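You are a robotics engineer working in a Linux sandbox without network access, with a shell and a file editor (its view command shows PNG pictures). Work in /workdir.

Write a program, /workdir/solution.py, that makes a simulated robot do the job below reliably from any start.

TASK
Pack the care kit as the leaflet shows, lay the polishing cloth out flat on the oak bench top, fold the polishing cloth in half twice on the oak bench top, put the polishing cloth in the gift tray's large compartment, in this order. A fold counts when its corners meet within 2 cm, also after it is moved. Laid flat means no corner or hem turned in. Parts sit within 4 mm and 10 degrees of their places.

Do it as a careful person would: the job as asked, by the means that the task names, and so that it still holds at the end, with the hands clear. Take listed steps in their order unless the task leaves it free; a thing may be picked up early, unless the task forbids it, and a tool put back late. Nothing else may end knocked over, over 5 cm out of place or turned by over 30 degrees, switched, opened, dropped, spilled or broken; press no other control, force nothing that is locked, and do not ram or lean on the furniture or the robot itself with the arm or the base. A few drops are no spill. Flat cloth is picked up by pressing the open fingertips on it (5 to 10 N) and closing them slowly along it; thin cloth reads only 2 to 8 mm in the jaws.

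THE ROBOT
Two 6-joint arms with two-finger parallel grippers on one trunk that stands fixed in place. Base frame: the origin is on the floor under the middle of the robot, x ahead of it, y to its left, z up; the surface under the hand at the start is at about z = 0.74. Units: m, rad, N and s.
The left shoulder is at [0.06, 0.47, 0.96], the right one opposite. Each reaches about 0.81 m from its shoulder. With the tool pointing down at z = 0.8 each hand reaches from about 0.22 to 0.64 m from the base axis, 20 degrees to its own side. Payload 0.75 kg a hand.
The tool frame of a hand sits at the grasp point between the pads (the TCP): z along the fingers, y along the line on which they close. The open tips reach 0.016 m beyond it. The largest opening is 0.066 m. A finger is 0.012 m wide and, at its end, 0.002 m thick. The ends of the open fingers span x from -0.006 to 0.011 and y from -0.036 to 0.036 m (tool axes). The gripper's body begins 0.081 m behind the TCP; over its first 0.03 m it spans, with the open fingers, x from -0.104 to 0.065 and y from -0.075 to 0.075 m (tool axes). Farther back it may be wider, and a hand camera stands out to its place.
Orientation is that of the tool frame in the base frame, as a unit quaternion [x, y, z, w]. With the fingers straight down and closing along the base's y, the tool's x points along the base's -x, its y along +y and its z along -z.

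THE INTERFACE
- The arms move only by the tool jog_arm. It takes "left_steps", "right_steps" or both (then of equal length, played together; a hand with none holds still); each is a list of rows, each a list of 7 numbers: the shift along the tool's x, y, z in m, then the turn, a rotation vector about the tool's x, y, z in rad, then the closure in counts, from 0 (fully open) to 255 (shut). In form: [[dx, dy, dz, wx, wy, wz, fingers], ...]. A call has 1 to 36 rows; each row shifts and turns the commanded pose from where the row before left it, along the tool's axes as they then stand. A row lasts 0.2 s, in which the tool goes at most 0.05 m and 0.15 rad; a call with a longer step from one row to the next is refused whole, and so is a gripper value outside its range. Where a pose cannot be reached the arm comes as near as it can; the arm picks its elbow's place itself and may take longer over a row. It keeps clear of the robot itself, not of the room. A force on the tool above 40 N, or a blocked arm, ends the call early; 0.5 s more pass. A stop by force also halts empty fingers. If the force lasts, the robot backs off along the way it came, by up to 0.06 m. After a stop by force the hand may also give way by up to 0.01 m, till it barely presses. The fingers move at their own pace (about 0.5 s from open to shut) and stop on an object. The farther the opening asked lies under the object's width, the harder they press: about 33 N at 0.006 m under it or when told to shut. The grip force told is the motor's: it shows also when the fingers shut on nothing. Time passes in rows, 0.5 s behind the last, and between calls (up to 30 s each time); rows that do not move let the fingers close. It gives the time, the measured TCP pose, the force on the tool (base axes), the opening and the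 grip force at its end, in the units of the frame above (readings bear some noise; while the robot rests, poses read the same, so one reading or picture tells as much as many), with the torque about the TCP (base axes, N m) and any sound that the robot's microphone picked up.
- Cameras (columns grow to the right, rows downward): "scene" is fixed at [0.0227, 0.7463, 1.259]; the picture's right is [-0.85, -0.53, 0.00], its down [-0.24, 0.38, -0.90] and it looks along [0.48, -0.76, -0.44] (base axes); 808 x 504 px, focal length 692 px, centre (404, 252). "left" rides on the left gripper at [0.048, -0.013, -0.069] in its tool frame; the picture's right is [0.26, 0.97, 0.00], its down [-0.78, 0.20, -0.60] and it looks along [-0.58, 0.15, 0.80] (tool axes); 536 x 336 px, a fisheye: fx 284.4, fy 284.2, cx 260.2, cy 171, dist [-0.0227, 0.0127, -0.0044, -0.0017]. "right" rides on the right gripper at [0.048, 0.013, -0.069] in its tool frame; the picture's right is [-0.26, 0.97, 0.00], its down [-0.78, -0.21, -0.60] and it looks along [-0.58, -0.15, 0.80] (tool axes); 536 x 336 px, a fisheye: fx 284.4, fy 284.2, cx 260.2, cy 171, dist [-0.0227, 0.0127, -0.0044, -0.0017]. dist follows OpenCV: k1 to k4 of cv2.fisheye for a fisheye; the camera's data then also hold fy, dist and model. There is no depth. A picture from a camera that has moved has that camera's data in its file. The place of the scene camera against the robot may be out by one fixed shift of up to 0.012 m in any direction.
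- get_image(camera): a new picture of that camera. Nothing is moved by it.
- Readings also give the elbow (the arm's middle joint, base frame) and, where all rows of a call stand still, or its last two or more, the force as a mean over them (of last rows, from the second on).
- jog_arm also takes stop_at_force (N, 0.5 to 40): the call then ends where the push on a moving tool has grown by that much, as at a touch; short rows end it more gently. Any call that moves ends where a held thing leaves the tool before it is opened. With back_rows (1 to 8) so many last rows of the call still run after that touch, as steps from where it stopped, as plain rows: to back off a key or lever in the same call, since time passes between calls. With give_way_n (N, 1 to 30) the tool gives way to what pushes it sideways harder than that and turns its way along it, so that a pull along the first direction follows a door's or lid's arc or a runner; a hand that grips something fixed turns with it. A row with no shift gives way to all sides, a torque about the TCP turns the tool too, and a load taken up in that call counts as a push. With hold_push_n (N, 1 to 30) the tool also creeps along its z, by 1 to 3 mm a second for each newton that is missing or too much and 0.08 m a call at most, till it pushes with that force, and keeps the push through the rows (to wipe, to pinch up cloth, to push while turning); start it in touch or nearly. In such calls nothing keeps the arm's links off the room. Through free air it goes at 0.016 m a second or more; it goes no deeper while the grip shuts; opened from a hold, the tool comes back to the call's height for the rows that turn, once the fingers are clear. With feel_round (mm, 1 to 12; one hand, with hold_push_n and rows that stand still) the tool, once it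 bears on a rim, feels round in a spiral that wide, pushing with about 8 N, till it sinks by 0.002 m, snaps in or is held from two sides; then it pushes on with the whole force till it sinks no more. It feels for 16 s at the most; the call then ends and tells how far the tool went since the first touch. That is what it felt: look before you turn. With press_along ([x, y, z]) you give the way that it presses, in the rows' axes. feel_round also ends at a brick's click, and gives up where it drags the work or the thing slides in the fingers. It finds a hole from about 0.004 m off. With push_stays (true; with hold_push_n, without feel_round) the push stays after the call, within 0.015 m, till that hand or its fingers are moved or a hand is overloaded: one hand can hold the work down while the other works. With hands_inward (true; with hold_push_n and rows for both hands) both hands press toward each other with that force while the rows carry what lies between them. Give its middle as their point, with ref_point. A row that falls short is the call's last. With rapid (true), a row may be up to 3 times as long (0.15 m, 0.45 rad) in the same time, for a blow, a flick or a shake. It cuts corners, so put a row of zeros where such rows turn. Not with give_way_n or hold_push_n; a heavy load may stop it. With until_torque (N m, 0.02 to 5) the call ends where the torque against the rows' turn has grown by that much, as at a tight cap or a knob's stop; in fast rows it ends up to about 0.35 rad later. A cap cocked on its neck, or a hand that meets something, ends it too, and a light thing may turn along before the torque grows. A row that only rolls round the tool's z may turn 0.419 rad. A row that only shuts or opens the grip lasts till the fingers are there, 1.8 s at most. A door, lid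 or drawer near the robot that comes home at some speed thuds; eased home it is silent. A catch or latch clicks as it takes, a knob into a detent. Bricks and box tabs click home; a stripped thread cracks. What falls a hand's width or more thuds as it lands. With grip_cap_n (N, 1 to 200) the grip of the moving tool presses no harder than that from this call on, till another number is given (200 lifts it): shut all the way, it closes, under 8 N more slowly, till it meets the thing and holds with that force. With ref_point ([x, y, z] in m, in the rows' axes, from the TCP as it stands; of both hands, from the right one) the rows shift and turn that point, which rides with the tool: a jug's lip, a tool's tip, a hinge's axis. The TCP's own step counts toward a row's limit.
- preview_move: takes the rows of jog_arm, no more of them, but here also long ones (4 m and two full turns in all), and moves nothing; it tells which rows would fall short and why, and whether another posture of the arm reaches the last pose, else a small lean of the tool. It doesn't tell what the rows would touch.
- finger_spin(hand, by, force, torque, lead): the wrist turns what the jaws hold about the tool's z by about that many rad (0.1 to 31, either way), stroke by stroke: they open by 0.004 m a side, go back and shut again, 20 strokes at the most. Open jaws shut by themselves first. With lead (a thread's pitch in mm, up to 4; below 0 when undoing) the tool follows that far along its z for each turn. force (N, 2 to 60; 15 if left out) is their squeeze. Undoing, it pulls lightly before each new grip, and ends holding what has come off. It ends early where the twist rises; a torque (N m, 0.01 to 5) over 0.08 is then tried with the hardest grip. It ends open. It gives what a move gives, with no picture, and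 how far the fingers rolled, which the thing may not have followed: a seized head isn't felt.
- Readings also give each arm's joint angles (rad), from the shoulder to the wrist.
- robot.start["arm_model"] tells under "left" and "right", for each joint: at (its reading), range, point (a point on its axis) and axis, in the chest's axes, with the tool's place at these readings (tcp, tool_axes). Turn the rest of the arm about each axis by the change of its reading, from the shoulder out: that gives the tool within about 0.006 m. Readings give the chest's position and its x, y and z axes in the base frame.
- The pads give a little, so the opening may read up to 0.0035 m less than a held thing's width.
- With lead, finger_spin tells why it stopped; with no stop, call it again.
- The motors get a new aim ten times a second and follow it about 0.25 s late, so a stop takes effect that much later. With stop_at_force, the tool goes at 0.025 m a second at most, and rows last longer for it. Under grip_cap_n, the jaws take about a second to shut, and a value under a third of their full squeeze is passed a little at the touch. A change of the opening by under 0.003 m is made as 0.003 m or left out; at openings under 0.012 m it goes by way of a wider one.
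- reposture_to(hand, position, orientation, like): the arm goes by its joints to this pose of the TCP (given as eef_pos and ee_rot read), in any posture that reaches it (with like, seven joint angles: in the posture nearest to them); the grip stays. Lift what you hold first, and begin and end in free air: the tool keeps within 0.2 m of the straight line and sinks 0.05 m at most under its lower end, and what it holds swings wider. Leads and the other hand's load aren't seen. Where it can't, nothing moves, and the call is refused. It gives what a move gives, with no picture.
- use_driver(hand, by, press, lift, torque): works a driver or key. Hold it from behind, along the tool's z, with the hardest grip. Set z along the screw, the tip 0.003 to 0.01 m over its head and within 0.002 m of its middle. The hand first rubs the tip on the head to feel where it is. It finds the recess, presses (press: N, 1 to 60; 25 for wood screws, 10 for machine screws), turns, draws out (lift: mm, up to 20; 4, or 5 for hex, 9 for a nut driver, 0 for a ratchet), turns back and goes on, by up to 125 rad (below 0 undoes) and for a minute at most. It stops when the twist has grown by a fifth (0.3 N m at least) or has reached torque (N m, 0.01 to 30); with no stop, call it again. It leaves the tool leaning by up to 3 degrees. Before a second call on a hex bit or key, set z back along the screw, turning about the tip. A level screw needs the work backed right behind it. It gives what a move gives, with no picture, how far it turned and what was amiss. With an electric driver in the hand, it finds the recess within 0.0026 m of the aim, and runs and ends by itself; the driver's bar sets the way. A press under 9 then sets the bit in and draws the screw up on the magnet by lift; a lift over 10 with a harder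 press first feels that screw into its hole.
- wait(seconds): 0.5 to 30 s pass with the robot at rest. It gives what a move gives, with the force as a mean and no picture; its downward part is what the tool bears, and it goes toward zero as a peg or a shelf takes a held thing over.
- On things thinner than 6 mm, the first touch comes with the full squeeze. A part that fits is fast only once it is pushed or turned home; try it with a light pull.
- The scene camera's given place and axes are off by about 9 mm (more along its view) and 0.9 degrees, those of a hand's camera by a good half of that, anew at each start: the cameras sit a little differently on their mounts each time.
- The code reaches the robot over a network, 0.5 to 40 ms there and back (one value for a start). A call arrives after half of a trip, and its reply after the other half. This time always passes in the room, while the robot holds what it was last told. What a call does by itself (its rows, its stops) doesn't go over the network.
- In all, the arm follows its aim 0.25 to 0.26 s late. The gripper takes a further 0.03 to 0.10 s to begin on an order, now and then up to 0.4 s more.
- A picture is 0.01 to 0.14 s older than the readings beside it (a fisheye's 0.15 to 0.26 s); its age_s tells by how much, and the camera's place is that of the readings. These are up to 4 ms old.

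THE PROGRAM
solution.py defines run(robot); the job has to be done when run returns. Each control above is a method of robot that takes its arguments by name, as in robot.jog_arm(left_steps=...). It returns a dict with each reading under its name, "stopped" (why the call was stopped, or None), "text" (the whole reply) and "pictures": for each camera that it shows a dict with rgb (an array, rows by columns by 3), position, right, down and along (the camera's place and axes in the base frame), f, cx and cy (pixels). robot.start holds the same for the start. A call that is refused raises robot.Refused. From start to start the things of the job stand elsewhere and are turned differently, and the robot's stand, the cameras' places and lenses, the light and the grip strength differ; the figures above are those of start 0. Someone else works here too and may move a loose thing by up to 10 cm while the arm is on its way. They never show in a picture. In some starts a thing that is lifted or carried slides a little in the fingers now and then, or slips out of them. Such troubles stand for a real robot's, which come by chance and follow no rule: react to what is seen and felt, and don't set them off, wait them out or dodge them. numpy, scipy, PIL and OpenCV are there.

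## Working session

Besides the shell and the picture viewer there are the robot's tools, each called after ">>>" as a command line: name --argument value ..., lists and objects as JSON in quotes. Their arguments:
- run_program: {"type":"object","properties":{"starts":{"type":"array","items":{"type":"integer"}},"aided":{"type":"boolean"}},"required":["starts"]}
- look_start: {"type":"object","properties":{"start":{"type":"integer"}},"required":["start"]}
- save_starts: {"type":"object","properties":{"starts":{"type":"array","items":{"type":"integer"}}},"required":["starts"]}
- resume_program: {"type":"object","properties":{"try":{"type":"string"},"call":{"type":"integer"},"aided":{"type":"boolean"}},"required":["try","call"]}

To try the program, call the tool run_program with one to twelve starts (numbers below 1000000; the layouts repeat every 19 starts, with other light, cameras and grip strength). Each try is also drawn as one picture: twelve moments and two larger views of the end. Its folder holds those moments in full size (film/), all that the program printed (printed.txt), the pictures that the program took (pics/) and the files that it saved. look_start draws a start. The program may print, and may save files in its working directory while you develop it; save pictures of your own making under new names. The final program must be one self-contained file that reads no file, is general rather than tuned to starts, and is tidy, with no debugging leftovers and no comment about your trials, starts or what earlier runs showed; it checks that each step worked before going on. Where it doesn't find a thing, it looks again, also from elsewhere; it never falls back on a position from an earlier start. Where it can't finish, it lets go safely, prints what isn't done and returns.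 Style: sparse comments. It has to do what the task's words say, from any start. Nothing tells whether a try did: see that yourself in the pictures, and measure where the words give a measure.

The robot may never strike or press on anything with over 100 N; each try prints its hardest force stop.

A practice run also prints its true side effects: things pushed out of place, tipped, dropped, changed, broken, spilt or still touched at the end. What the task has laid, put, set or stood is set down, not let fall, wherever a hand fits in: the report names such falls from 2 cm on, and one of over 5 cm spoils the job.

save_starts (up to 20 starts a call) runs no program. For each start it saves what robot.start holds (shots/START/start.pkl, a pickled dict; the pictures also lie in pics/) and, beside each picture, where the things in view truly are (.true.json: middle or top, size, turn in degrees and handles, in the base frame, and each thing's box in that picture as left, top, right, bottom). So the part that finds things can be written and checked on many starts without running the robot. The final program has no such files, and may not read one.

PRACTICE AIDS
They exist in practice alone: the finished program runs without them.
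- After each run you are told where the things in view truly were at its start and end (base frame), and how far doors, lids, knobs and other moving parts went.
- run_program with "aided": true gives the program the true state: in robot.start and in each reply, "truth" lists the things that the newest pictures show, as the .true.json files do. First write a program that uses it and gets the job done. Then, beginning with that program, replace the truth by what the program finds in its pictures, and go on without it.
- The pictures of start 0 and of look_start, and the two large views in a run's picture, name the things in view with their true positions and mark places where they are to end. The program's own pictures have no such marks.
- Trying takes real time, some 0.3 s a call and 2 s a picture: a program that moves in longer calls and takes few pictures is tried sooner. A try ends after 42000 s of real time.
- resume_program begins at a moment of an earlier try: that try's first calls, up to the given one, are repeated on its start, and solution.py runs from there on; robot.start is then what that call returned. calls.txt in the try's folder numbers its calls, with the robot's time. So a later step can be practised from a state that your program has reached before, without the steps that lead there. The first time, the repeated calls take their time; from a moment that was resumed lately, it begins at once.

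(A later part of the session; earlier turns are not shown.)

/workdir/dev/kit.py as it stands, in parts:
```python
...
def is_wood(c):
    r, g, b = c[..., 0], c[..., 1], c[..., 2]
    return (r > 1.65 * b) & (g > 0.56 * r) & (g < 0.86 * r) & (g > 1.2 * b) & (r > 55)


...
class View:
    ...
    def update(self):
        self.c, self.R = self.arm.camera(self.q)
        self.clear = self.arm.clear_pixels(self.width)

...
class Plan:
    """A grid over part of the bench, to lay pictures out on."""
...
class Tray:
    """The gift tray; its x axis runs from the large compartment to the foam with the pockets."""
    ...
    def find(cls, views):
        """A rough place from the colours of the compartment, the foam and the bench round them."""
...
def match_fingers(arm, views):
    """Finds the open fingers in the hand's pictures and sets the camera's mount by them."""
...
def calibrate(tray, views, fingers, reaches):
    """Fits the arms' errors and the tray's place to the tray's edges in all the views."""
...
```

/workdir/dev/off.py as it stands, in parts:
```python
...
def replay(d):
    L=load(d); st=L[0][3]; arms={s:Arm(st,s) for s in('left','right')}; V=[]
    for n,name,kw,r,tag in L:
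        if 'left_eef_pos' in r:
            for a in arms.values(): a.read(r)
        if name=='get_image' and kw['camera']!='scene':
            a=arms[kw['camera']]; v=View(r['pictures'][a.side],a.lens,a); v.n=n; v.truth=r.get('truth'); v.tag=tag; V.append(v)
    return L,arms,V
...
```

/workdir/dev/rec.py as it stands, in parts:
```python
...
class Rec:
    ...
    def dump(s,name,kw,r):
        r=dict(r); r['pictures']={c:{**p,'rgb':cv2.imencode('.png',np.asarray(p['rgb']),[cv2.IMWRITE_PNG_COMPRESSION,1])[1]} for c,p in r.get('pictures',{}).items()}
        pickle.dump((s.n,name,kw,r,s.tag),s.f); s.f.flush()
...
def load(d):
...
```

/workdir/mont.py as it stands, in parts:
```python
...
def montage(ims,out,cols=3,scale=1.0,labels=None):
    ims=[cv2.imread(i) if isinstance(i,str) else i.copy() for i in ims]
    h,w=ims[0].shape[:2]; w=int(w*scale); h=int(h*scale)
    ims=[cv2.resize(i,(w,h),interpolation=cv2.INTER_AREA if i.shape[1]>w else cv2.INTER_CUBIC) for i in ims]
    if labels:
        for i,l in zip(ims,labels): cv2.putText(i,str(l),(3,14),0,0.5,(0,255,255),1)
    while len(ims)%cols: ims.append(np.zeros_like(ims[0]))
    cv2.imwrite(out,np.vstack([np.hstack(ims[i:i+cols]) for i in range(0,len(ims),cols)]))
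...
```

```bash
cd /workdir && cat dev/collect.py dev/common.py dev/rec.py dev/off.py dev/dry.py dev/t2.py build.py mont.py crop.py last.sh; ls runs/033_start0 runs/033_start0/pics | head -80
```

```text
import sys; sys.path[:0]=['/workdir/dev']
from common import *
@guarded
def run(robot):
    rig=Rig(Rec(robot)); tray,views=survey(rig)
    rig.room['x']=[Solid(at(tray.place, BENCH_Z), np.eye(3), (1, 1, 0.07)),Solid((.9,.1,.8),np.eye(3),(.2,.4,.2))]
    T={}
    from rec import load
    for x in load('.'):
        for t in x[3].get('truth') or []: T[t['name']]=t
    L=rig.left
    for n in Tray.POCKETS:
        rig.robot.tag=n
        for tw,sl in((0,.55),(-1.4,.55),(-.5,.05)):
            q=viewpoint(rig,L,np.array(T[n]['centre']),.2,tw,sl)
            if q is not None: rig.go(L,q,still=1); rig.look(L)
    rig.look()
import sys,time,pickle,os; sys.path[:0]=['/workdir/dev']
from kit import *
from rec import Rec
np.set_printoptions(precision=4,suppress=True,linewidth=200)
def save(rig,tray,name):
    if not os.environ.get('DRY'): pickle.dump(([a.__dict__ for a in rig.arms],tray.place),open('/workdir/tmp/'+name+'.pkl','wb'))
def restore(rig,name):
    ds,pl=pickle.load(open('/workdir/tmp/'+name+'.pkl','rb'))
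    for a,d in zip(rig.arms,ds): a.__dict__.update({k:v for k,v in d.items() if k not in('chain','lens','load')})
    return Tray(pl)
def guarded(fn):
    def run(robot):
        try: fn(robot)
        except Exception as ex:
            import traceback
            print('EXC',repr(ex),[(f.name,f.lineno) for f in traceback.extract_tb(ex.__traceback__)][1:])
    return run
def variant():
    v=open('/workdir/tmp/var').read().split()
    if not os.environ.get('DRY'): open('/workdir/tmp/var','w').write(' '.join(v[1:]+v[:1]))
    return os.environ.get('V',v[0])
import pickle,time,cv2,numpy as np
class Rec:
    """dev proxy: logs every call"""
    def __init__(s,robot):
        s.r=robot; s.start=robot.start; s.Refused=robot.Refused; s.n=0; s.clock=0; s.tag=''
        s.f=open('log.pkl','wb'); s.dump('start',{},robot.start); s.truth=robot.start.get('truth'); s.t0=time.time()
    def dump(s,name,kw,r):
        r=dict(r); r['pictures']={c:{**p,'rgb':cv2.imencode('.png',np.asarray(p['rgb']),[cv2.IMWRITE_PNG_COMPRESSION,1])[1]} for c,p in r.get('pictures',{}).items()}
        pickle.dump((s.n,name,kw,r,s.tag),s.f); s.f.flush()
    def __getattr__(s,name):
        fn=getattr(s.r,name)
        def call(**kw):
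            s.n+=1
            r=fn(**kw)
            if r.get('truth'): s.truth=r['truth']
            if 'clock' in r: s.clock=r['clock']; s.last=r
            s.dump(name,kw,r); return r
        return call
def load(d):
    out=[]
    with open(d+'/log.pkl','rb') as f:
        while True:
            try: x=pickle.load(f)
            except Exception: break
            for p in x[3]['pictures'].values(): p['rgb']=cv2.imdecode(p['rgb'],1)
            out.append(x)
    return out
import sys,pickle,time,glob,json; sys.path[:0]=['/workdir/dev','/workdir']
from kit import *
from rec import load
from mont import montage
np.set_printoptions(precision=4,suppress=True,linewidth=200)
def replay(d):
    L=load(d); st=L[0][3]; arms={s:Arm(st,s) for s in('left','right')}; V=[]
    for n,name,kw,r,tag in L:
        if 'left_eef_pos' in r:
            for a in arms.values(): a.read(r)
        if name=='get_image' and kw['camera']!='scene':
            a=arms[kw['camera']]; v=View(r['pictures'][a.side],a.lens,a); v.n=n; v.truth=r.get('truth'); v.tag=tag; V.append(v)
    return L,arms,V
def bgr(v): return v.rgb[...,::-1].clip(0,255).astype(np.uint8).copy()
"""dry run of an experiment: python dev/dry.py TRY CALL  (kinematics only, pictures/truth frozen)"""
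import sys,os,pickle,runpy,copy; sys.path[:0]=['/workdir/dev']
from kit import *
from rec import load
class Dry:
    class Refused(Exception): pass
    def __init__(s,d,n):
        st=pickle.load(open('/workdir/shots/0/start.pkl','rb')); s.r=dict(st); s.pics=dict(st['pictures'])
        for k,name,kw,r,tag in load('/workdir/runs/'+d):
            if k<=n: s.r.update(r); s.pics.update(r['pictures'])
        s.r['pictures']=s.pics; s.r['stopped']=None; s.start=dict(s.r)
        s.ch={a:Chain(st['arm_model'][a],np.array([0,0,.96])) for a in('left','right')}
        s.cmd={a:c.pose(c.joints(s.r[a+'_joint angles'])) for a,c in s.ch.items()}; s.t=0
    def jog_arm(s,**kw):
        import gc
        for a in [o for o in gc.get_objects() if type(o).__name__=='Arm']:
            if a.side+'_steps' in kw:
                q=np.zeros(7); q[Chain.USED]=a.goal*a.chain.sign
                s.r[a.side+'_joint angles']=q.tolist(); s.r[a.side+'_eef_pos']=a.chain.pose(a.goal)[0].tolist(); s.r[a.side+'_width']=max(a.opening,.003); n=len(kw[a.side+'_steps'])
        s.t+=n*.2+.5; return dict(s.r)
    def wait(s,**kw): return dict(s.r)
    get_image=wait
r=Dry(sys.argv[1],int(sys.argv[2]) if len(sys.argv)>2 else 9999); os.makedirs('/workdir/tmp/dry',exist_ok=True); os.chdir('/workdir/tmp/dry'); os.environ['DRY']='1'
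runpy.run_path('/workdir/solution.py')['run'](r); print('dry time',round(r.t))
from off import *
import gc
class R:
    Refused=KeyError
    start=pickle.load(open('/workdir/shots/0/start.pkl','rb'))
rig=Rig(R); 
def play(rows,**k):
    for a in rows: a.q=a.goal.copy(); print(a.side,len(rows[a]),a.pose()[0].round(2),a.q.round(2))
rig.play=play; rig.look=lambda a:View(R.start['pictures'][a.side],a.lens,a)
import kit
kit.Tray.find=lambda v:Tray((.43,.085,0)); kit.calibrate=lambda *a:[1]*30
t=time.time(); survey(rig); print(time.time()-t); sweep(rig,.38)
import glob
src=''.join(open(f).read() for f in sorted(glob.glob('/workdir/src/[a-z]_*.py')))
open('/workdir/dev/kit.py','w').write(src)
import sys,cv2,numpy as np
def montage(ims,out,cols=3,scale=1.0,labels=None):
    ims=[cv2.imread(i) if isinstance(i,str) else i.copy() for i in ims]
    h,w=ims[0].shape[:2]; w=int(w*scale); h=int(h*scale)
    ims=[cv2.resize(i,(w,h),interpolation=cv2.INTER_AREA if i.shape[1]>w else cv2.INTER_CUBIC) for i in ims]
    if labels:
        for i,l in zip(ims,labels): cv2.putText(i,str(l),(3,14),0,0.5,(0,255,255),1)
    while len(ims)%cols: ims.append(np.zeros_like(ims[0]))
    cv2.imwrite(out,np.vstack([np.hstack(ims[i:i+cols]) for i in range(0,len(ims),cols)]))
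if __name__=='__main__':
    fs=sys.argv[3:]
    montage(fs,'tmp/m.png',int(sys.argv[1]),float(sys.argv[2]),[f.split('/')[-1][:-4] for f in fs])
"""crop.py cols scale x0 y0 x1 y1 n : montage of crops of the last run's last n pictures"""
import sys,glob,cv2,numpy as np,os
cols,sc=int(sys.argv[1]),float(sys.argv[2]); x0,y0,x1,y1=map(int,sys.argv[3:7])
fs=sys.argv[7:]
if fs[0].isdigit(): fs=sorted(glob.glob(sorted(glob.glob('/workdir/runs/*'))[-1]+'/pics/*.png'))[-int(fs[0]):]
ims=[]
for f in fs:
    im=cv2.imread(f); im=im[150:,200:] if 'scene' in f else im; im=cv2.resize(im[y0:y1,x0:x1],None,fx=sc,fy=sc,interpolation=cv2.INTER_CUBIC); im=(255*(im/255.)**.7).astype(np.uint8)
    cv2.putText(im,os.path.basename(f)[:-4],(2,12),0,.4,(0,255,255)); ims.append(im)
while len(ims)%cols: ims.append(ims[0]*0)
cv2.imwrite('/workdir/tmp/m.png',np.vstack([np.hstack(ims[i:i+cols]) for i in range(0,len(ims),cols)]))
d=$(ls -d runs/* | tail -1); echo $d; cat $d/log.txt; tail -1 $d/calls.txt; python3 mont.py $1 $2 $(ls $d/pics/*.png | tail -n $3)
runs/033_start0:
calls.txt
film
film.png
log.pkl
pics
printed.txt
solution.py

runs/033_start0/pics:
000_left.json
000_left.png
000_right.json
000_right.png
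000_scene.json
000_scene.png
002_left.json
002_left.png
003_right.json
003_right.png
005_left.json
005_left.png
006_right.json
006_right.png
009_left.json
009_left.png
010_right.json
010_right.png
012_left.json
012_left.png
013_right.json
013_right.png
015_left.json
015_left.png
016_right.json
016_right.png
019_left.json
019_left.png
020_right.json
020_right.png
022_left.json
022_left.png
025_left.json
025_left.png
027_left.json
027_left.png
030_left.json
030_left.png
032_left.json
032_left.png
036_right.json
036_right.png
039_right.json
039_right.png
041_right.json
041_right.png
044_right.json
044_right.png
047_right.json
047_right.png
051_left.json
051_left.png
053_left.json
053_left.png
056_left.json
056_left.png
058_left.json
058_left.png
060_left.json
060_left.png
063_left.json
063_left.png
065_left.json
065_left.png
068_left.json
068_left.png
070_left.json
070_left.png
073_left.json
073_left.png
```

>>> run_program --starts '[10,11,12,13,14,15,16,17,18]' --aided true

```text
start 10: the program ran to its end; ended at 102 s after 71 calls; force stops 0; side effects: none; picture: runs/034_start10/film.png
truly, at the start (base frame, m): silver dip jar middle [0.447, 0.243, 0.772], turned -78.0 degrees; gem wash bottle middle [0.627, 0.261, 0.756], turned 88.0 degrees; rouge stick middle [0.301, 0.342, 0.75], turned 0.0 degrees; polish stick middle [0.315, 0.206, 0.77], turned 113.0 degrees; buffing block middle [0.326, 0.265, 0.771], turned -90.0 degrees; polishing cloth middle [0.592, -0.406, 0.759], its own corners [[0.633, -0.285, 0.781], [0.475, -0.374, 0.745], [0.54, -0.52, 0.745], [0.694, -0.422, 0.747]], 40% lying open; oak bench top top [0.645, 0.085, 0.74], turned -90.0 degrees; gift tray's large compartment top [0.396, 0.085, 0.745], turned -90.0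 degrees; care goods board middle [0.44, 0.265, 0.744], turned -90.0 degrees; gift tray middle [0.43, 0.085, 0.753], turned -90.0 degrees
truly, at the end (base frame, m): silver dip jar middle [0.447, 0.243, 0.772], turned -78.0 degrees; gem wash bottle middle [0.627, 0.261, 0.756], turned 88.0 degrees; rouge stick middle [0.301, 0.342, 0.75], turned 0.0 degrees; polish stick middle [0.315, 0.206, 0.77], turned 113.0 degrees; buffing block middle [0.326, 0.265, 0.771], turned -90.0 degrees; polishing cloth middle [0.592, -0.406, 0.759], its own corners [[0.633, -0.285, 0.781], [0.475, -0.374, 0.745], [0.54, -0.52, 0.745], [0.694, -0.422, 0.747]], 40% lying open; oak bench top top [0.645, 0.085, 0.74], turned -90.0 degrees; gift tray's large compartment top [0.396, 0.085, 0.745], turned -90.0 degrees; care goods board middle [0.44, 0.265, 0.744], turned -90.0 degrees; gift tray middle [0.43, 0.085, 0.753], turned -90.0 degrees; small basket middle [0.588, -0.406, 0.77], turned -66.0 degrees

start 11: the program ran to its end; ended at 94 s after 71 calls; force stops 0; side effects: none; picture: runs/034_start11/film.png
truly, at the start (base frame, m): silver dip jar middle [0.448, 0.317, 0.768], turned -91.0 degrees; gem wash bottle middle [0.508, 0.237, 0.786], turned 137.0 degrees; rouge stick middle [0.498, 0.298, 0.78], turned -154.0 degrees; polish stick middle [0.386, 0.204, 0.771], turned -105.0 degrees; buffing block middle [0.285, 0.256, 0.768], turned -104.0 degrees; polishing cloth middle [0.662, -0.487, 0.759], its own corners [[0.778, -0.434, 0.781], [0.604, -0.381, 0.745], [0.543, -0.529, 0.745], [0.72, -0.572, 0.747]], 41% lying open; oak bench top top [0.645, 0.085, 0.74], turned -90.0 degrees; gift tray's large compartment top [0.395, 0.085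, 0.745], turned -90.0 degrees; care goods board middle [0.448, 0.265, 0.744], turned -88.0 degrees; gift tray middle [0.43, 0.085, 0.753], turned -90.0 degrees
truly, at the end (base frame, m): silver dip jar middle [0.448, 0.317, 0.768], turned -91.0 degrees; gem wash bottle middle [0.508, 0.237, 0.786], turned 137.0 degrees; rouge stick middle [0.498, 0.298, 0.78], turned -154.0 degrees; polish stick middle [0.386, 0.204, 0.771], turned -105.0 degrees; buffing block middle [0.285, 0.256, 0.768], turned -104.0 degrees; polishing cloth middle [0.662, -0.487, 0.759], its own corners [[0.778, -0.434, 0.781], [0.604, -0.381, 0.745], [0.543, -0.529, 0.745], [0.72, -0.572, 0.747]], 41% lying open; oak bench top top [0.645, 0.085, 0.74], turned -90.0 degrees; gift tray's large compartment top [0.395, 0.085, 0.745], turned -90.0 degrees; care goods board middle [0.448, 0.265, 0.744], turned -88.0 degrees; gift tray middle [0.43, 0.085, 0.753], turned -90.0 degrees; care kit leaflet middle [0.794, 0.135, 0.873], turned -83.0 degrees; small basket middle [0.659, -0.485, 0.77], turned -112.0 degrees

start 12: the program ran to its end; ended at 99 s after 71 calls; force stops 0; side effects: none; picture: runs/034_start12/film.png
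truly, at the start (base frame, m): silver dip jar middle [0.455, 0.251, 0.772], turned -118.0 degrees; gem wash bottle middle [0.636, 0.231, 0.755], turned -93.0 degrees; rouge stick middle [0.391, 0.206, 0.769], turned 108.0 degrees; polish stick middle [0.277, 0.283, 0.772], turned 47.0 degrees; buffing block middle [0.34, 0.315, 0.768], turned -17.0 degrees; polishing cloth middle [0.513, -0.402, 0.759], its own corners [[0.621, -0.333, 0.781], [0.442, -0.305, 0.745], [0.402, -0.459, 0.745], [0.583, -0.478, 0.747]], 41% lying open; oak bench top top [0.645, 0.085, 0.74], turned -90.0 degrees; gift tray's large compartment top [0.396, 0.085, 0.745], turned -90.0 degrees; care goods board middle [0.44, 0.265, 0.744], turned -90.0 degrees; gift tray middle [0.43, 0.085, 0.753], turned -90.0 degrees; small basket middle [0.51, -0.4, 0.77], turned -105.0 degrees
truly, at the end (base frame, m): silver dip jar middle [0.455, 0.251, 0.772], turned -118.0 degrees; gem wash bottle middle [0.636, 0.231, 0.755], turned -93.0 degrees; rouge stick middle [0.391, 0.206, 0.769], turned 108.0 degrees; polish stick middle [0.277, 0.283, 0.772], turned 47.0 degrees; buffing block middle [0.34, 0.315, 0.768], turned -17.0 degrees; polishing cloth middle [0.513, -0.402, 0.759], its own corners [[0.621, -0.333, 0.781], [0.442, -0.305, 0.745], [0.402, -0.459, 0.745], [0.583, -0.478, 0.747]], 41% lying open; oak bench top top [0.645, 0.085, 0.74], turned -90.0 degrees; gift tray's large compartment top [0.396, 0.085, 0.745], turned -90.0 degrees; care goods board middle [0.44, 0.265, 0.744], turned -90.0 degrees; gift tray middle [0.43, 0.085, 0.753], turned -90.0 degrees; small basket middle [0.51, -0.4, 0.77], turned -105.0 degrees

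start 13: the program ran to its end; ended at 99 s after 71 calls; force stops 0; side effects: none; picture: runs/034_start13/film.png
truly, at the start (base frame, m): silver dip jar middle [0.489, 0.235, 0.772], turned 81.0 degrees; gem wash bottle middle [0.398, 0.267, 0.786], turned -148.0 degrees; rouge stick middle [0.336, 0.341, 0.75], turned 180.0 degrees; polish stick middle [0.285, 0.35, 0.75], turned 6.0 degrees; buffing block middle [0.326, 0.265, 0.771], turned -90.0 degrees; polishing cloth middle [0.705, -0.418, 0.759], its own corners [[0.786, -0.319, 0.781], [0.607, -0.347, 0.745], [0.616, -0.507, 0.745], [0.795, -0.469, 0.747]], 40% lying open; oak bench top top [0.645, 0.085, 0.74], turned -90.0 degrees; gift tray's large compartment top [0.396, 0.085, 0.745], turned -90.0 degrees; gift tray middle [0.43, 0.085, 0.753], turned -90.0 degrees; care goods board middle [0.44, 0.265, 0.744], turned -90.0 degrees
truly, at the end (base frame, m): silver dip jar middle [0.489, 0.235, 0.772], turned 81.0 degrees; gem wash bottle middle [0.398, 0.267, 0.786], turned -148.0 degrees; rouge stick middle [0.336, 0.341, 0.75], turned 180.0 degrees; polish stick middle [0.285, 0.35, 0.75], turned 6.0 degrees; buffing block middle [0.326, 0.265, 0.771], turned -90.0 degrees; polishing cloth middle [0.705, -0.418, 0.759], its own corners [[0.786, -0.319, 0.781], [0.607, -0.347, 0.745], [0.616, -0.507, 0.745], [0.795, -0.469, 0.747]], 40% lying open; oak bench top top [0.645, 0.085, 0.74], turned -90.0 degrees; gift tray's large compartment top [0.396, 0.085, 0.745], turned -90.0 degrees; care goods board middle [0.44, 0.265, 0.744], turned -90.0 degrees; gift tray middle [0.43, 0.085, 0.753], turned -90.0 degrees

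start 14: the program ran to its end; ended at 96 s after 71 calls; force stops 0; side effects: none; picture: runs/034_start14/film.png
truly, at the start (base frame, m): silver dip jar middle [0.396, 0.267, 0.772], turned -87.0 degrees; gem wash bottle middle [0.567, 0.206, 0.755], turned 38.0 degrees; rouge stick middle [0.412, 0.22, 0.772], turned -92.0 degrees; polish stick middle [0.295, 0.251, 0.78], turned 23.0 degrees; buffing block middle [0.489, 0.278, 0.771], turned -87.0 degrees; polishing cloth middle [0.67, -0.454, 0.759], its own corners [[0.745, -0.351, 0.781], [0.568, -0.389, 0.745], [0.587, -0.548, 0.745], [0.763, -0.5, 0.747]], 39% lying open; oak bench top top [0.595, 0.085, 0.74], turned -90.0 degrees; gift tray's large compartment top [0.346, 0.085, 0.745], turned -90.0 degrees; care goods board middle [0.393, 0.267, 0.744], turned -87.0 degrees; gift tray middle [0.38, 0.085, 0.753], turned -90.0 degrees; care kit leaflet middle [0.716, 0.157, 0.873], turned -87.0 degrees
truly, at the end (base frame, m): silver dip jar middle [0.396, 0.267, 0.772], turned -87.0 degrees; gem wash bottle middle [0.567, 0.206, 0.755], turned 38.0 degrees; rouge stick middle [0.412, 0.22, 0.772], turned -92.0 degrees; polish stick middle [0.295, 0.251, 0.78], turned 23.0 degrees; buffing block middle [0.489, 0.278, 0.771], turned -87.0 degrees; polishing cloth middle [0.67, -0.454, 0.759], its own corners [[0.745, -0.351, 0.781], [0.568, -0.389, 0.745], [0.587, -0.548, 0.745], [0.763, -0.5, 0.747]], 39% lying open; oak bench top top [0.595, 0.085, 0.74], turned -90.0 degrees; gift tray's large compartment top [0.346, 0.085, 0.745], turned -90.0 degrees; care goods board middle [0.393, 0.267, 0.744], turned -87.0 degrees; gift tray middle [0.38, 0.085, 0.753], turned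 -90.0 degrees; care kit leaflet middle [0.716, 0.157, 0.873], turned -87.0 degrees; small basket middle [0.667, -0.454, 0.77], turned -83.0 degrees

start 15: the program ran to its end; ended at 96 s after 71 calls; force stops 0; side effects: none; picture: runs/034_start15/film.png
truly, at the start (base frame, m): silver dip jar middle [0.51, 0.313, 0.769], turned 91.0 degrees; gem wash bottle middle [0.389, 0.298, 0.786], turned 175.0 degrees; rouge stick middle [0.514, 0.249, 0.78], turned 118.0 degrees; polish stick middle [0.433, 0.285, 0.78], turned -125.0 degrees; buffing block middle [0.267, 0.323, 0.751], turned -74.0 degrees; polishing cloth middle [0.49, -0.396, 0.759], its own corners [[0.601, -0.333, 0.781], [0.424, -0.295, 0.745], [0.375, -0.447, 0.745], [0.555, -0.476, 0.747]], 40% lying open; oak bench top top [0.645, 0.085, 0.74], turned -90.0 degrees; gift tray's large compartment top [0.396, 0.085, 0.745], turned -90.0 degrees; care goods board middle [0.443, 0.276, 0.744], turned -99.0 degrees; gift tray middle [0.43, 0.085, 0.753], turned -90.0 degrees; small basket middle [0.487, -0.394, 0.77], turned -108.0 degrees; care kit leaflet middle [0.792, 0.153, 0.873], turned -107.0 degrees
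truly, at the end (base frame, m): silver dip jar middle [0.51, 0.313, 0.769], turned 91.0 degrees; gem wash bottle middle [0.389, 0.298, 0.786], turned 175.0 degrees; rouge stick middle [0.514, 0.249, 0.78], turned 118.0 degrees; polish stick middle [0.433, 0.285, 0.78], turned -125.0 degrees; buffing block middle [0.267, 0.323, 0.751], turned -74.0 degrees; polishing cloth middle [0.49, -0.396, 0.759], its own corners [[0.601, -0.333, 0.781], [0.424, -0.295, 0.745], [0.375, -0.447, 0.745], [0.555, -0.476, 0.747]], 40% lying open; oak bench top top [0.645, 0.085, 0.74], turned -90.0 degrees; gift tray's large compartment top [0.396, 0.085, 0.745], turned -90.0 degrees; care goods board middle [0.443, 0.276, 0.744], turned -99.0 degrees; gift tray middle [0.43, 0.085, 0.753], turned -90.0 degrees; small basket middle [0.487, -0.394, 0.77], turned -108.0 degrees; care kit leaflet middle [0.792, 0.153, 0.873], turned -107.0 degrees; teal t-shirt middle [0.627, 0.63, 0.766], its own corners (two of the hem, then the upper outer ends) [[0.604, 0.685, 0.746], [0.651, 0.66, 0.742], [0.593, 0.621, 0.741], [0.773, 0.632, 0.747]], the middle of its top edge [0.665, 0.591, 0.742], 20% lying open

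start 16: the program ran to its end; ended at 96 s after 71 calls; force stops 0; side effects: none; picture: runs/034_start16/film.png
truly, at the start (base frame, m): silver dip jar middle [0.446, 0.282, 0.772], turned -124.0 degrees; gem wash bottle middle [0.578, 0.291, 0.786], turned -110.0 degrees; rouge stick middle [0.343, 0.338, 0.75], turned 179.0 degrees; polish stick middle [0.526, 0.342, 0.75], turned 180.0 degrees; buffing block middle [0.306, 0.265, 0.771], turned 180.0 degrees; polishing cloth middle [0.532, -0.412, 0.759], its own corners [[0.575, -0.292, 0.781], [0.416, -0.378, 0.745], [0.477, -0.525, 0.745], [0.633, -0.431, 0.747]], 40% lying open; oak bench top top [0.645, 0.085, 0.74], turned -90.0 degrees; gift tray's large compartment top [0.396, 0.085, 0.745], turned -90.0 degrees; gift tray middle [0.43, 0.085, 0.753], turned -90.0 degrees; care goods board middle [0.444, 0.26, 0.744], turned -90.0 degrees; small basket middle [0.528, -0.413, 0.77], turned -67.0 degrees; care kit leaflet middle [0.76, -0.011, 0.873], turned -91.0 degrees
truly, at the end (base frame, m): silver dip jar middle [0.446, 0.282, 0.772], turned -124.0 degrees; gem wash bottle middle [0.578, 0.291, 0.786], turned -110.0 degrees; rouge stick middle [0.343, 0.338, 0.75], turned 179.0 degrees; polish stick middle [0.526, 0.342, 0.75], turned 180.0 degrees; buffing block middle [0.306, 0.265, 0.771], turned 180.0 degrees; polishing cloth middle [0.532, -0.412, 0.759], its own corners [[0.575, -0.292, 0.781], [0.416, -0.378, 0.745], [0.477, -0.525, 0.745], [0.633, -0.431, 0.747]], 40% lying open; oak bench top top [0.645, 0.085, 0.74], turned -90.0 degrees; gift tray's large compartment top [0.396, 0.085, 0.745], turned -90.0 degrees; care goods board middle [0.444, 0.26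, 0.744], turned -90.0 degrees; gift tray middle [0.43, 0.085, 0.753], turned -90.0 degrees; teal t-shirt middle [0.627, 0.63, 0.766], its own corners (two of the hem, then the upper outer ends) [[0.604, 0.685, 0.746], [0.651, 0.66, 0.742], [0.593, 0.621, 0.741], [0.773, 0.632, 0.747]], the middle of its top edge [0.665, 0.591, 0.742], 20% lying open; small basket middle [0.528, -0.413, 0.77], turned -67.0 degrees; care kit leaflet middle [0.76, -0.011, 0.873], turned -91.0 degrees

start 17: the program ran to its end; ended at 93 s after 71 calls; force stops 0; side effects: none; picture: runs/034_start17/film.png
truly, at the start (base frame, m): silver dip jar middle [0.481, 0.285, 0.772], turned -170.0 degrees; gem wash bottle middle [0.542, 0.253, 0.786], turned 158.0 degrees; rouge stick middle [0.394, 0.254, 0.78], turned 77.0 degrees; polish stick middle [0.351, 0.206, 0.77], turned -150.0 degrees; buffing block middle [0.337, 0.291, 0.771], turned -96.0 degrees; polishing cloth middle [0.512, -0.339, 0.759], its own corners [[0.617, -0.265, 0.781], [0.437, -0.245, 0.745], [0.404, -0.401, 0.745], [0.586, -0.412, 0.747]], 40% lying open; oak bench top top [0.645, 0.085, 0.74], turned -90.0 degrees; gift tray's large compartment top [0.396, 0.085, 0.745], turned -90.0 degrees; care goods board middle [0.44, 0.265, 0.744], turned -90.0 degrees; gift tray middle [0.43, 0.085, 0.753], turned -90.0 degrees; small basket middle [0.509, -0.337, 0.77], turned -102.0 degrees
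truly, at the end (base frame, m): silver dip jar middle [0.481, 0.285, 0.772], turned -170.0 degrees; gem wash bottle middle [0.542, 0.253, 0.786], turned 158.0 degrees; rouge stick middle [0.394, 0.254, 0.78], turned 77.0 degrees; polish stick middle [0.351, 0.206, 0.77], turned -150.0 degrees; buffing block middle [0.337, 0.291, 0.771], turned -96.0 degrees; polishing cloth middle [0.512, -0.339, 0.759], its own corners [[0.617, -0.265, 0.781], [0.437, -0.245, 0.745], [0.404, -0.401, 0.745], [0.586, -0.412, 0.747]], 40% lying open; oak bench top top [0.645, 0.085, 0.74], turned -90.0 degrees; gift tray's large compartment top [0.396, 0.085, 0.745], turned -90.0 degrees; care goods board middle [0.44, 0.265, 0.744], turned -90.0 degrees; gift tray middle [0.43, 0.085, 0.753], turned -90.0 degrees; small basket middle [0.509, -0.337, 0.77], turned -102.0 degrees; care kit leaflet middle [0.79, 0.068, 0.873], turned -78.0 degrees

start 18: the program ran to its end; ended at 95 s after 71 calls; force stops 0; side effects: none; picture: runs/034_start18/film.png
truly, at the start (base frame, m): silver dip jar middle [0.404, 0.25, 0.772], turned -83.0 degrees; gem wash bottle middle [0.462, 0.25, 0.786], turned 39.0 degrees; rouge stick middle [0.344, 0.35, 0.75], turned -1.0 degrees; polish stick middle [0.411, 0.314, 0.772], turned 106.0 degrees; buffing block middle [0.3, 0.213, 0.764], turned 91.0 degrees; polishing cloth middle [0.632, -0.434, 0.759], its own corners [[0.709, -0.332, 0.781], [0.531, -0.367, 0.745], [0.547, -0.526, 0.745], [0.723, -0.481, 0.747]], 41% lying open; oak bench top top [0.645, 0.085, 0.74], turned -90.0 degrees; gift tray's large compartment top [0.396, 0.085, 0.745], turned -90.0 degrees; care goods board middle [0.44, 0.265, 0.744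], turned -90.0 degrees; gift tray middle [0.43, 0.085, 0.753], turned -90.0 degrees
truly, at the end (base frame, m): silver dip jar middle [0.404, 0.25, 0.772], turned -83.0 degrees; gem wash bottle middle [0.462, 0.25, 0.786], turned 39.0 degrees; rouge stick middle [0.344, 0.35, 0.75], turned -1.0 degrees; polish stick middle [0.411, 0.314, 0.772], turned 106.0 degrees; buffing block middle [0.3, 0.213, 0.764], turned 91.0 degrees; polishing cloth middle [0.632, -0.434, 0.759], its own corners [[0.709, -0.332, 0.781], [0.531, -0.367, 0.745], [0.547, -0.526, 0.745], [0.723, -0.481, 0.747]], 41% lying open; oak bench top top [0.645, 0.085, 0.74], turned -90.0 degrees; gift tray's large compartment top [0.396, 0.085, 0.745], turned -90.0 degrees; care goods board middle [0.44, 0.265, 0.744], turned -90.0 degrees; gift tray middle [0.43, 0.085, 0.753], turned -90.0 degrees; care kit leaflet middle [0.777, 0.204, 0.873], turned -95.0 degrees; teal t-shirt middle [0.627, 0.63, 0.766], its own corners (two of the hem, then the upper outer ends) [[0.604, 0.685, 0.746], [0.651, 0.66, 0.742], [0.593, 0.621, 0.741], [0.773, 0.632, 0.747]], the middle of its top edge [0.665, 0.591, 0.742], 20% lying open; small basket middle [0.628, -0.433, 0.77], turned -85.0 degrees
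```

View /workdir/start0/pics/000_scene.png

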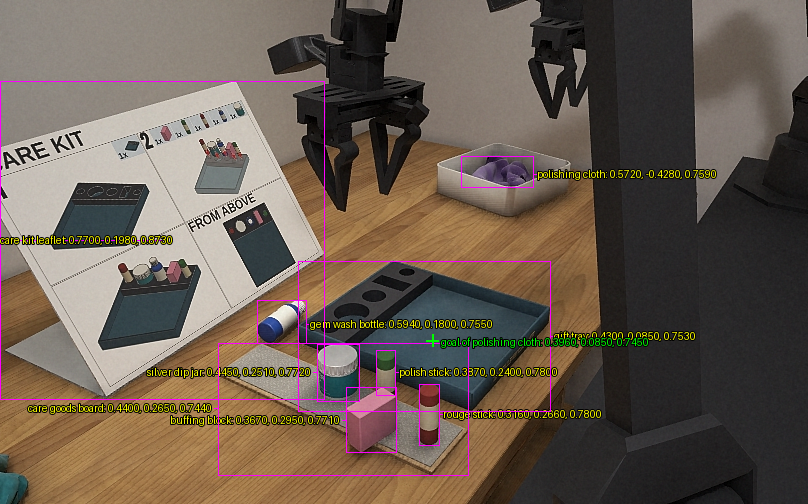

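```bash
cd /workdir && cat > dev/cache.py <<'E'
from off import *
def rundir(k): return glob.glob('/workdir/runs/03[34]_start%d'%k)[0]
def build(k):
    L,arms,V=replay(rundir(k)); views,close=V[:12],V[12:22]
    t=time.process_time()
    fingers={a:match_fingers(a,[v for v in views if v.arm is a]) for a in arms.values()}
    for v in V: v.update()
    tray=Tray.find(views)
    calibrate(tray,close,fingers,(25,12)); fits=calibrate(tray,close+views,fingers,(6,3))
    T={}
    for x in L:
        for t_ in x[3].get('truth') or []: T[t_['name']]=t_
    pickle.dump(({s:a.errors for s,a in arms.items()},tray.place,T),open('/workdir/tmp/cal%d.pkl'%k,'wb'))
    print(k,((tray.place[:2]-T['gift tray']['centre'][:2])*1000).round(1),round(math.degrees(tray.yaw),2),np.round(np.median(fits[:10]),2),np.round(min(fits[:10]),2),round(time.process_time()-t,1),flush=True)
def get(k):
    L,arms,V=replay(rundir(k)); E,pl,T=pickle.load(open('/workdir/tmp/cal%d.pkl'%k,'rb'))
    for s,a in arms.items(): a.errors=E[s]
    for v in V: v.update()
    return L,arms,V,Tray(pl),T
if __name__=='__main__':
    for k in map(int,sys.argv[1:]): build(k)
E
export OMP_NUM_THREADS=1 OPENBLAS_NUM_THREADS=1; (python3 dev/cache.py 0 1 2 3 4 5 6 7 8 9 & python3 dev/cache.py 10 11 12 13 14 15 16 17 18; wait) | sort -n
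python3 -c "
import pickle
T=pickle.load(open('tmp/cal0.pkl','rb'))[2]
for k,v in T.items(): print(v)"
```

```text
0 [5.1 1.6] 0.3 0.99 0.86 2.5
1 [-1.9  1.3] 0.66 0.99 0.95 2.4
2 [ 1.4 -1.4] -0.18 1.0 0.94 2.6
3 [-3.2 -4.8] -0.06 1.0 0.98 2.5
4 [-3.2  3.4] 0.49 1.0 0.95 2.4
5 [-0.1 -5.4] -0.36 1.0 0.49 2.5
6 [-1.7  0.4] 0.38 1.0 0.94 2.4
7 [ 3.4 -1.1] 0.16 1.0 0.98 2.2
8 [ 3.9 -1.9] 0.04 0.99 0.87 2.4
9 [-5.6  2.6] 0.45 1.0 0.95 2.5
10 [ 6.1 -3.9] -0.43 1.0 0.98 2.5
11 [0.  0.3] 0.06 0.99 0.88 2.6
12 [4.4 2.9] 0.49 1.0 0.97 2.5
13 [ 2.  -1.2] 0.29 0.97 0.88 2.5
14 [-5.3  2.7] 0.84 0.99 0.98 2.5
15 [4.2 1.2] 0.35 0.99 0.9 2.4
16 [4.3 0.4] 0.1 0.99 0.87 2.6
17 [ 7.7 -3. ] -0.33 1.0 0.86 2.4
18 [-0.4  3. ] 0.63 0.99 0.91 2.3
{'name': 'silver dip jar', 'centre': [0.445, 0.251, 0.772], 'size': [0.044, 0.044, 0.048], 'yaw': 136.0, 'tilt': 0, 'foot_top_z': [0.748, 0.796]}
{'name': 'gem wash bottle', 'centre': [0.594, 0.18, 0.755], 'size': [0.03, 0.03, 0.076], 'yaw': -173.0, 'tilt': 90, 'foot_top_z': [0.738, 0.772]}
{'name': 'rouge stick', 'centre': [0.316, 0.266, 0.78], 'size': [0.02, 0.02, 0.064], 'yaw': 77.0, 'tilt': 0, 'foot_top_z': [0.748, 0.812]}
{'name': 'polish stick', 'centre': [0.387, 0.24, 0.78], 'size': [0.02, 0.02, 0.064], 'yaw': 2.0, 'tilt': 0, 'foot_top_z': [0.748, 0.812]}
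{'name': 'buffing block', 'centre': [0.367, 0.295, 0.771], 'size': [0.022, 0.05, 0.046], 'yaw': 167.0, 'tilt': 0, 'foot_top_z': [0.748, 0.794]}
{'name': 'polishing cloth', 'centre': [0.572, -0.428, 0.759], 'corners': [[0.464, -0.491, 0.745], [0.63, -0.525, 0.757], [0.676, -0.353, 0.781], [0.496, -0.334, 0.745]], 'top_z': 0.784, 'own_corners': [[0.676, -0.353, 0.781], [0.496, -0.334, 0.745], [0.464, -0.491, 0.745], [0.646, -0.5, 0.747]], 'lies_open': 0.4}
{'name': 'oak bench top', 'top': [0.645, 0.085, 0.74], 'size': [1.42, 0.78], 'yaw': -90.0}
{'name': "gift tray's large compartment", 'top': [0.396, 0.085, 0.745], 'size': [0.21, 0.175], 'yaw': -90.0}
{'name': 'care goods board', 'centre': [0.44, 0.265, 0.744], 'size': [0.075, 0.3, 0.008], 'yaw': -90.0, 'tilt': 0, 'foot_top_z': [0.74, 0.748]}
{'name': 'gift tray', 'centre': [0.43, 0.085, 0.753], 'size': [0.22, 0.254, 0.026], 'yaw': -90.0, 'tilt': 0, 'foot_top_z': [0.74, 0.766]}
{'name': 'care kit leaflet', 'centre': [0.77, 0.198, 0.873], 'size': [0.42, 0.193, 0.265], 'yaw': -87.0, 'tilt': 0, 'foot_top_z': [0.74, 1.005]}
{'name': 'small basket', 'centre': [0.569, -0.426, 0.77], 'size': [0.2, 0.19, 0.06], 'yaw': -102.0, 'tilt': 0, 'foot_top_z': [0.74, 0.8]}
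{'name': 'teal t-shirt', 'centre': [0.627, 0.63, 0.766], 'corners': [[0.493, 0.623, 0.77], [0.662, 0.516, 0.743], [0.776, 0.643, 0.748], [0.593, 0.754, 0.746]], 'top_z': 0.821, 'own_corners': [[0.604, 0.685, 0.746], [0.651, 0.66, 0.742], [0.593, 0.621, 0.741], [0.773, 0.632, 0.747]], 'lies_open': 0.2, 'neck': [0.665, 0.591, 0.742]}
```

```bash
cd /workdir && cat > dev/m1.py <<'E'
from cache import *
ims=[]
plan=Plan((0.1,-0.75),(1.15,0.9),0.005)
for k in range(0,19,2):
    L,arms,V,tray,T=get(k)
    C,S=zip(*[plan.lay(v,BENCH_Z) for v in V[:22]])
    C=np.array(C); S=np.array(S)
    wood=(is_wood(C)&S).sum(0); n=S.sum(0)
    med=np.nanmedian(np.where(S[...,None],C,np.nan),0); med=np.nan_to_num(med)
    im=np.hstack([med[...,::-1],np.dstack([255*wood/np.maximum(n,1)]*3)]).clip(0,255).astype(np.uint8)[::-1]
    ims.append(im)
montage(ims,'tmp/m.png',4,1,list(range(0,19,2)))
E
python3 dev/m1.py 2>/dev/null
```

```text
(no output)
```

View /workdir/tmp/m.png

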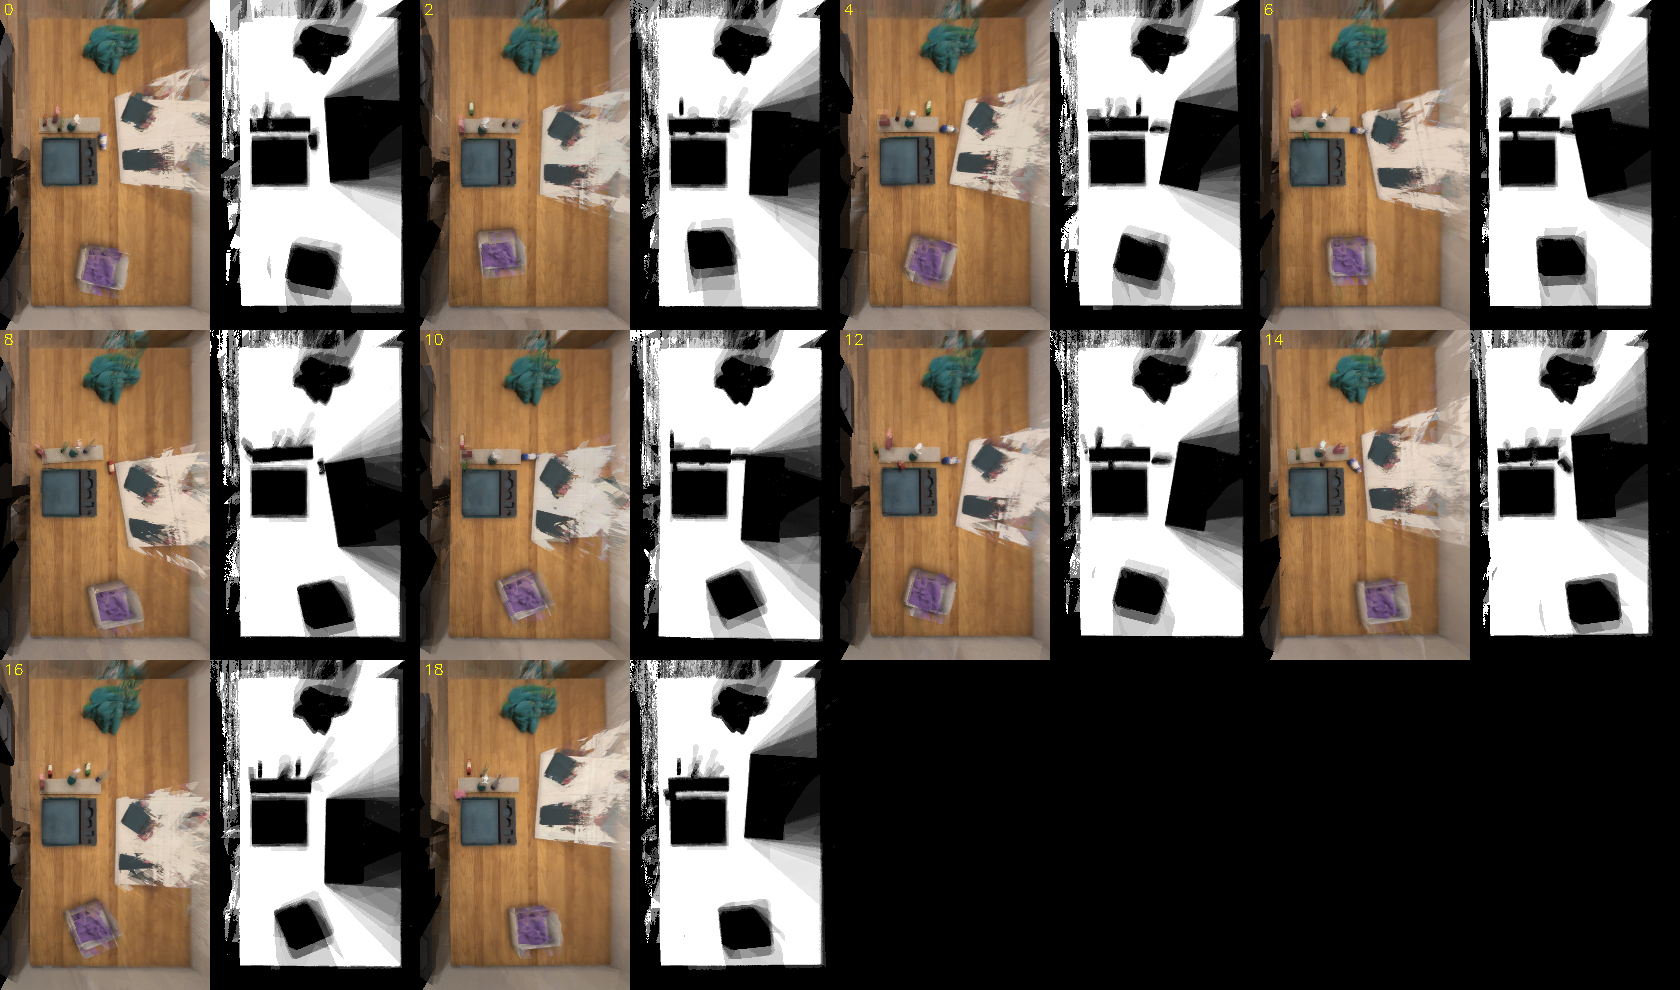

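```bash
cd /workdir && python3 mont.py 3 1 runs/033_start0/pics/0{13,16,20}_right.png runs/033_start6/pics/0{13,20}_right.png runs/033_start0/film/$(ls runs/033_start0/film | tail -1); ls runs/033_start0/film
```

```text
00_0s.png
01_12s.png
02_18s.png
03_32s.png
04_38s.png
05_51s.png
06_59s.png
07_71s.png
08_77s.png
09_89s.png
10_94s.png
11_97s.png
```

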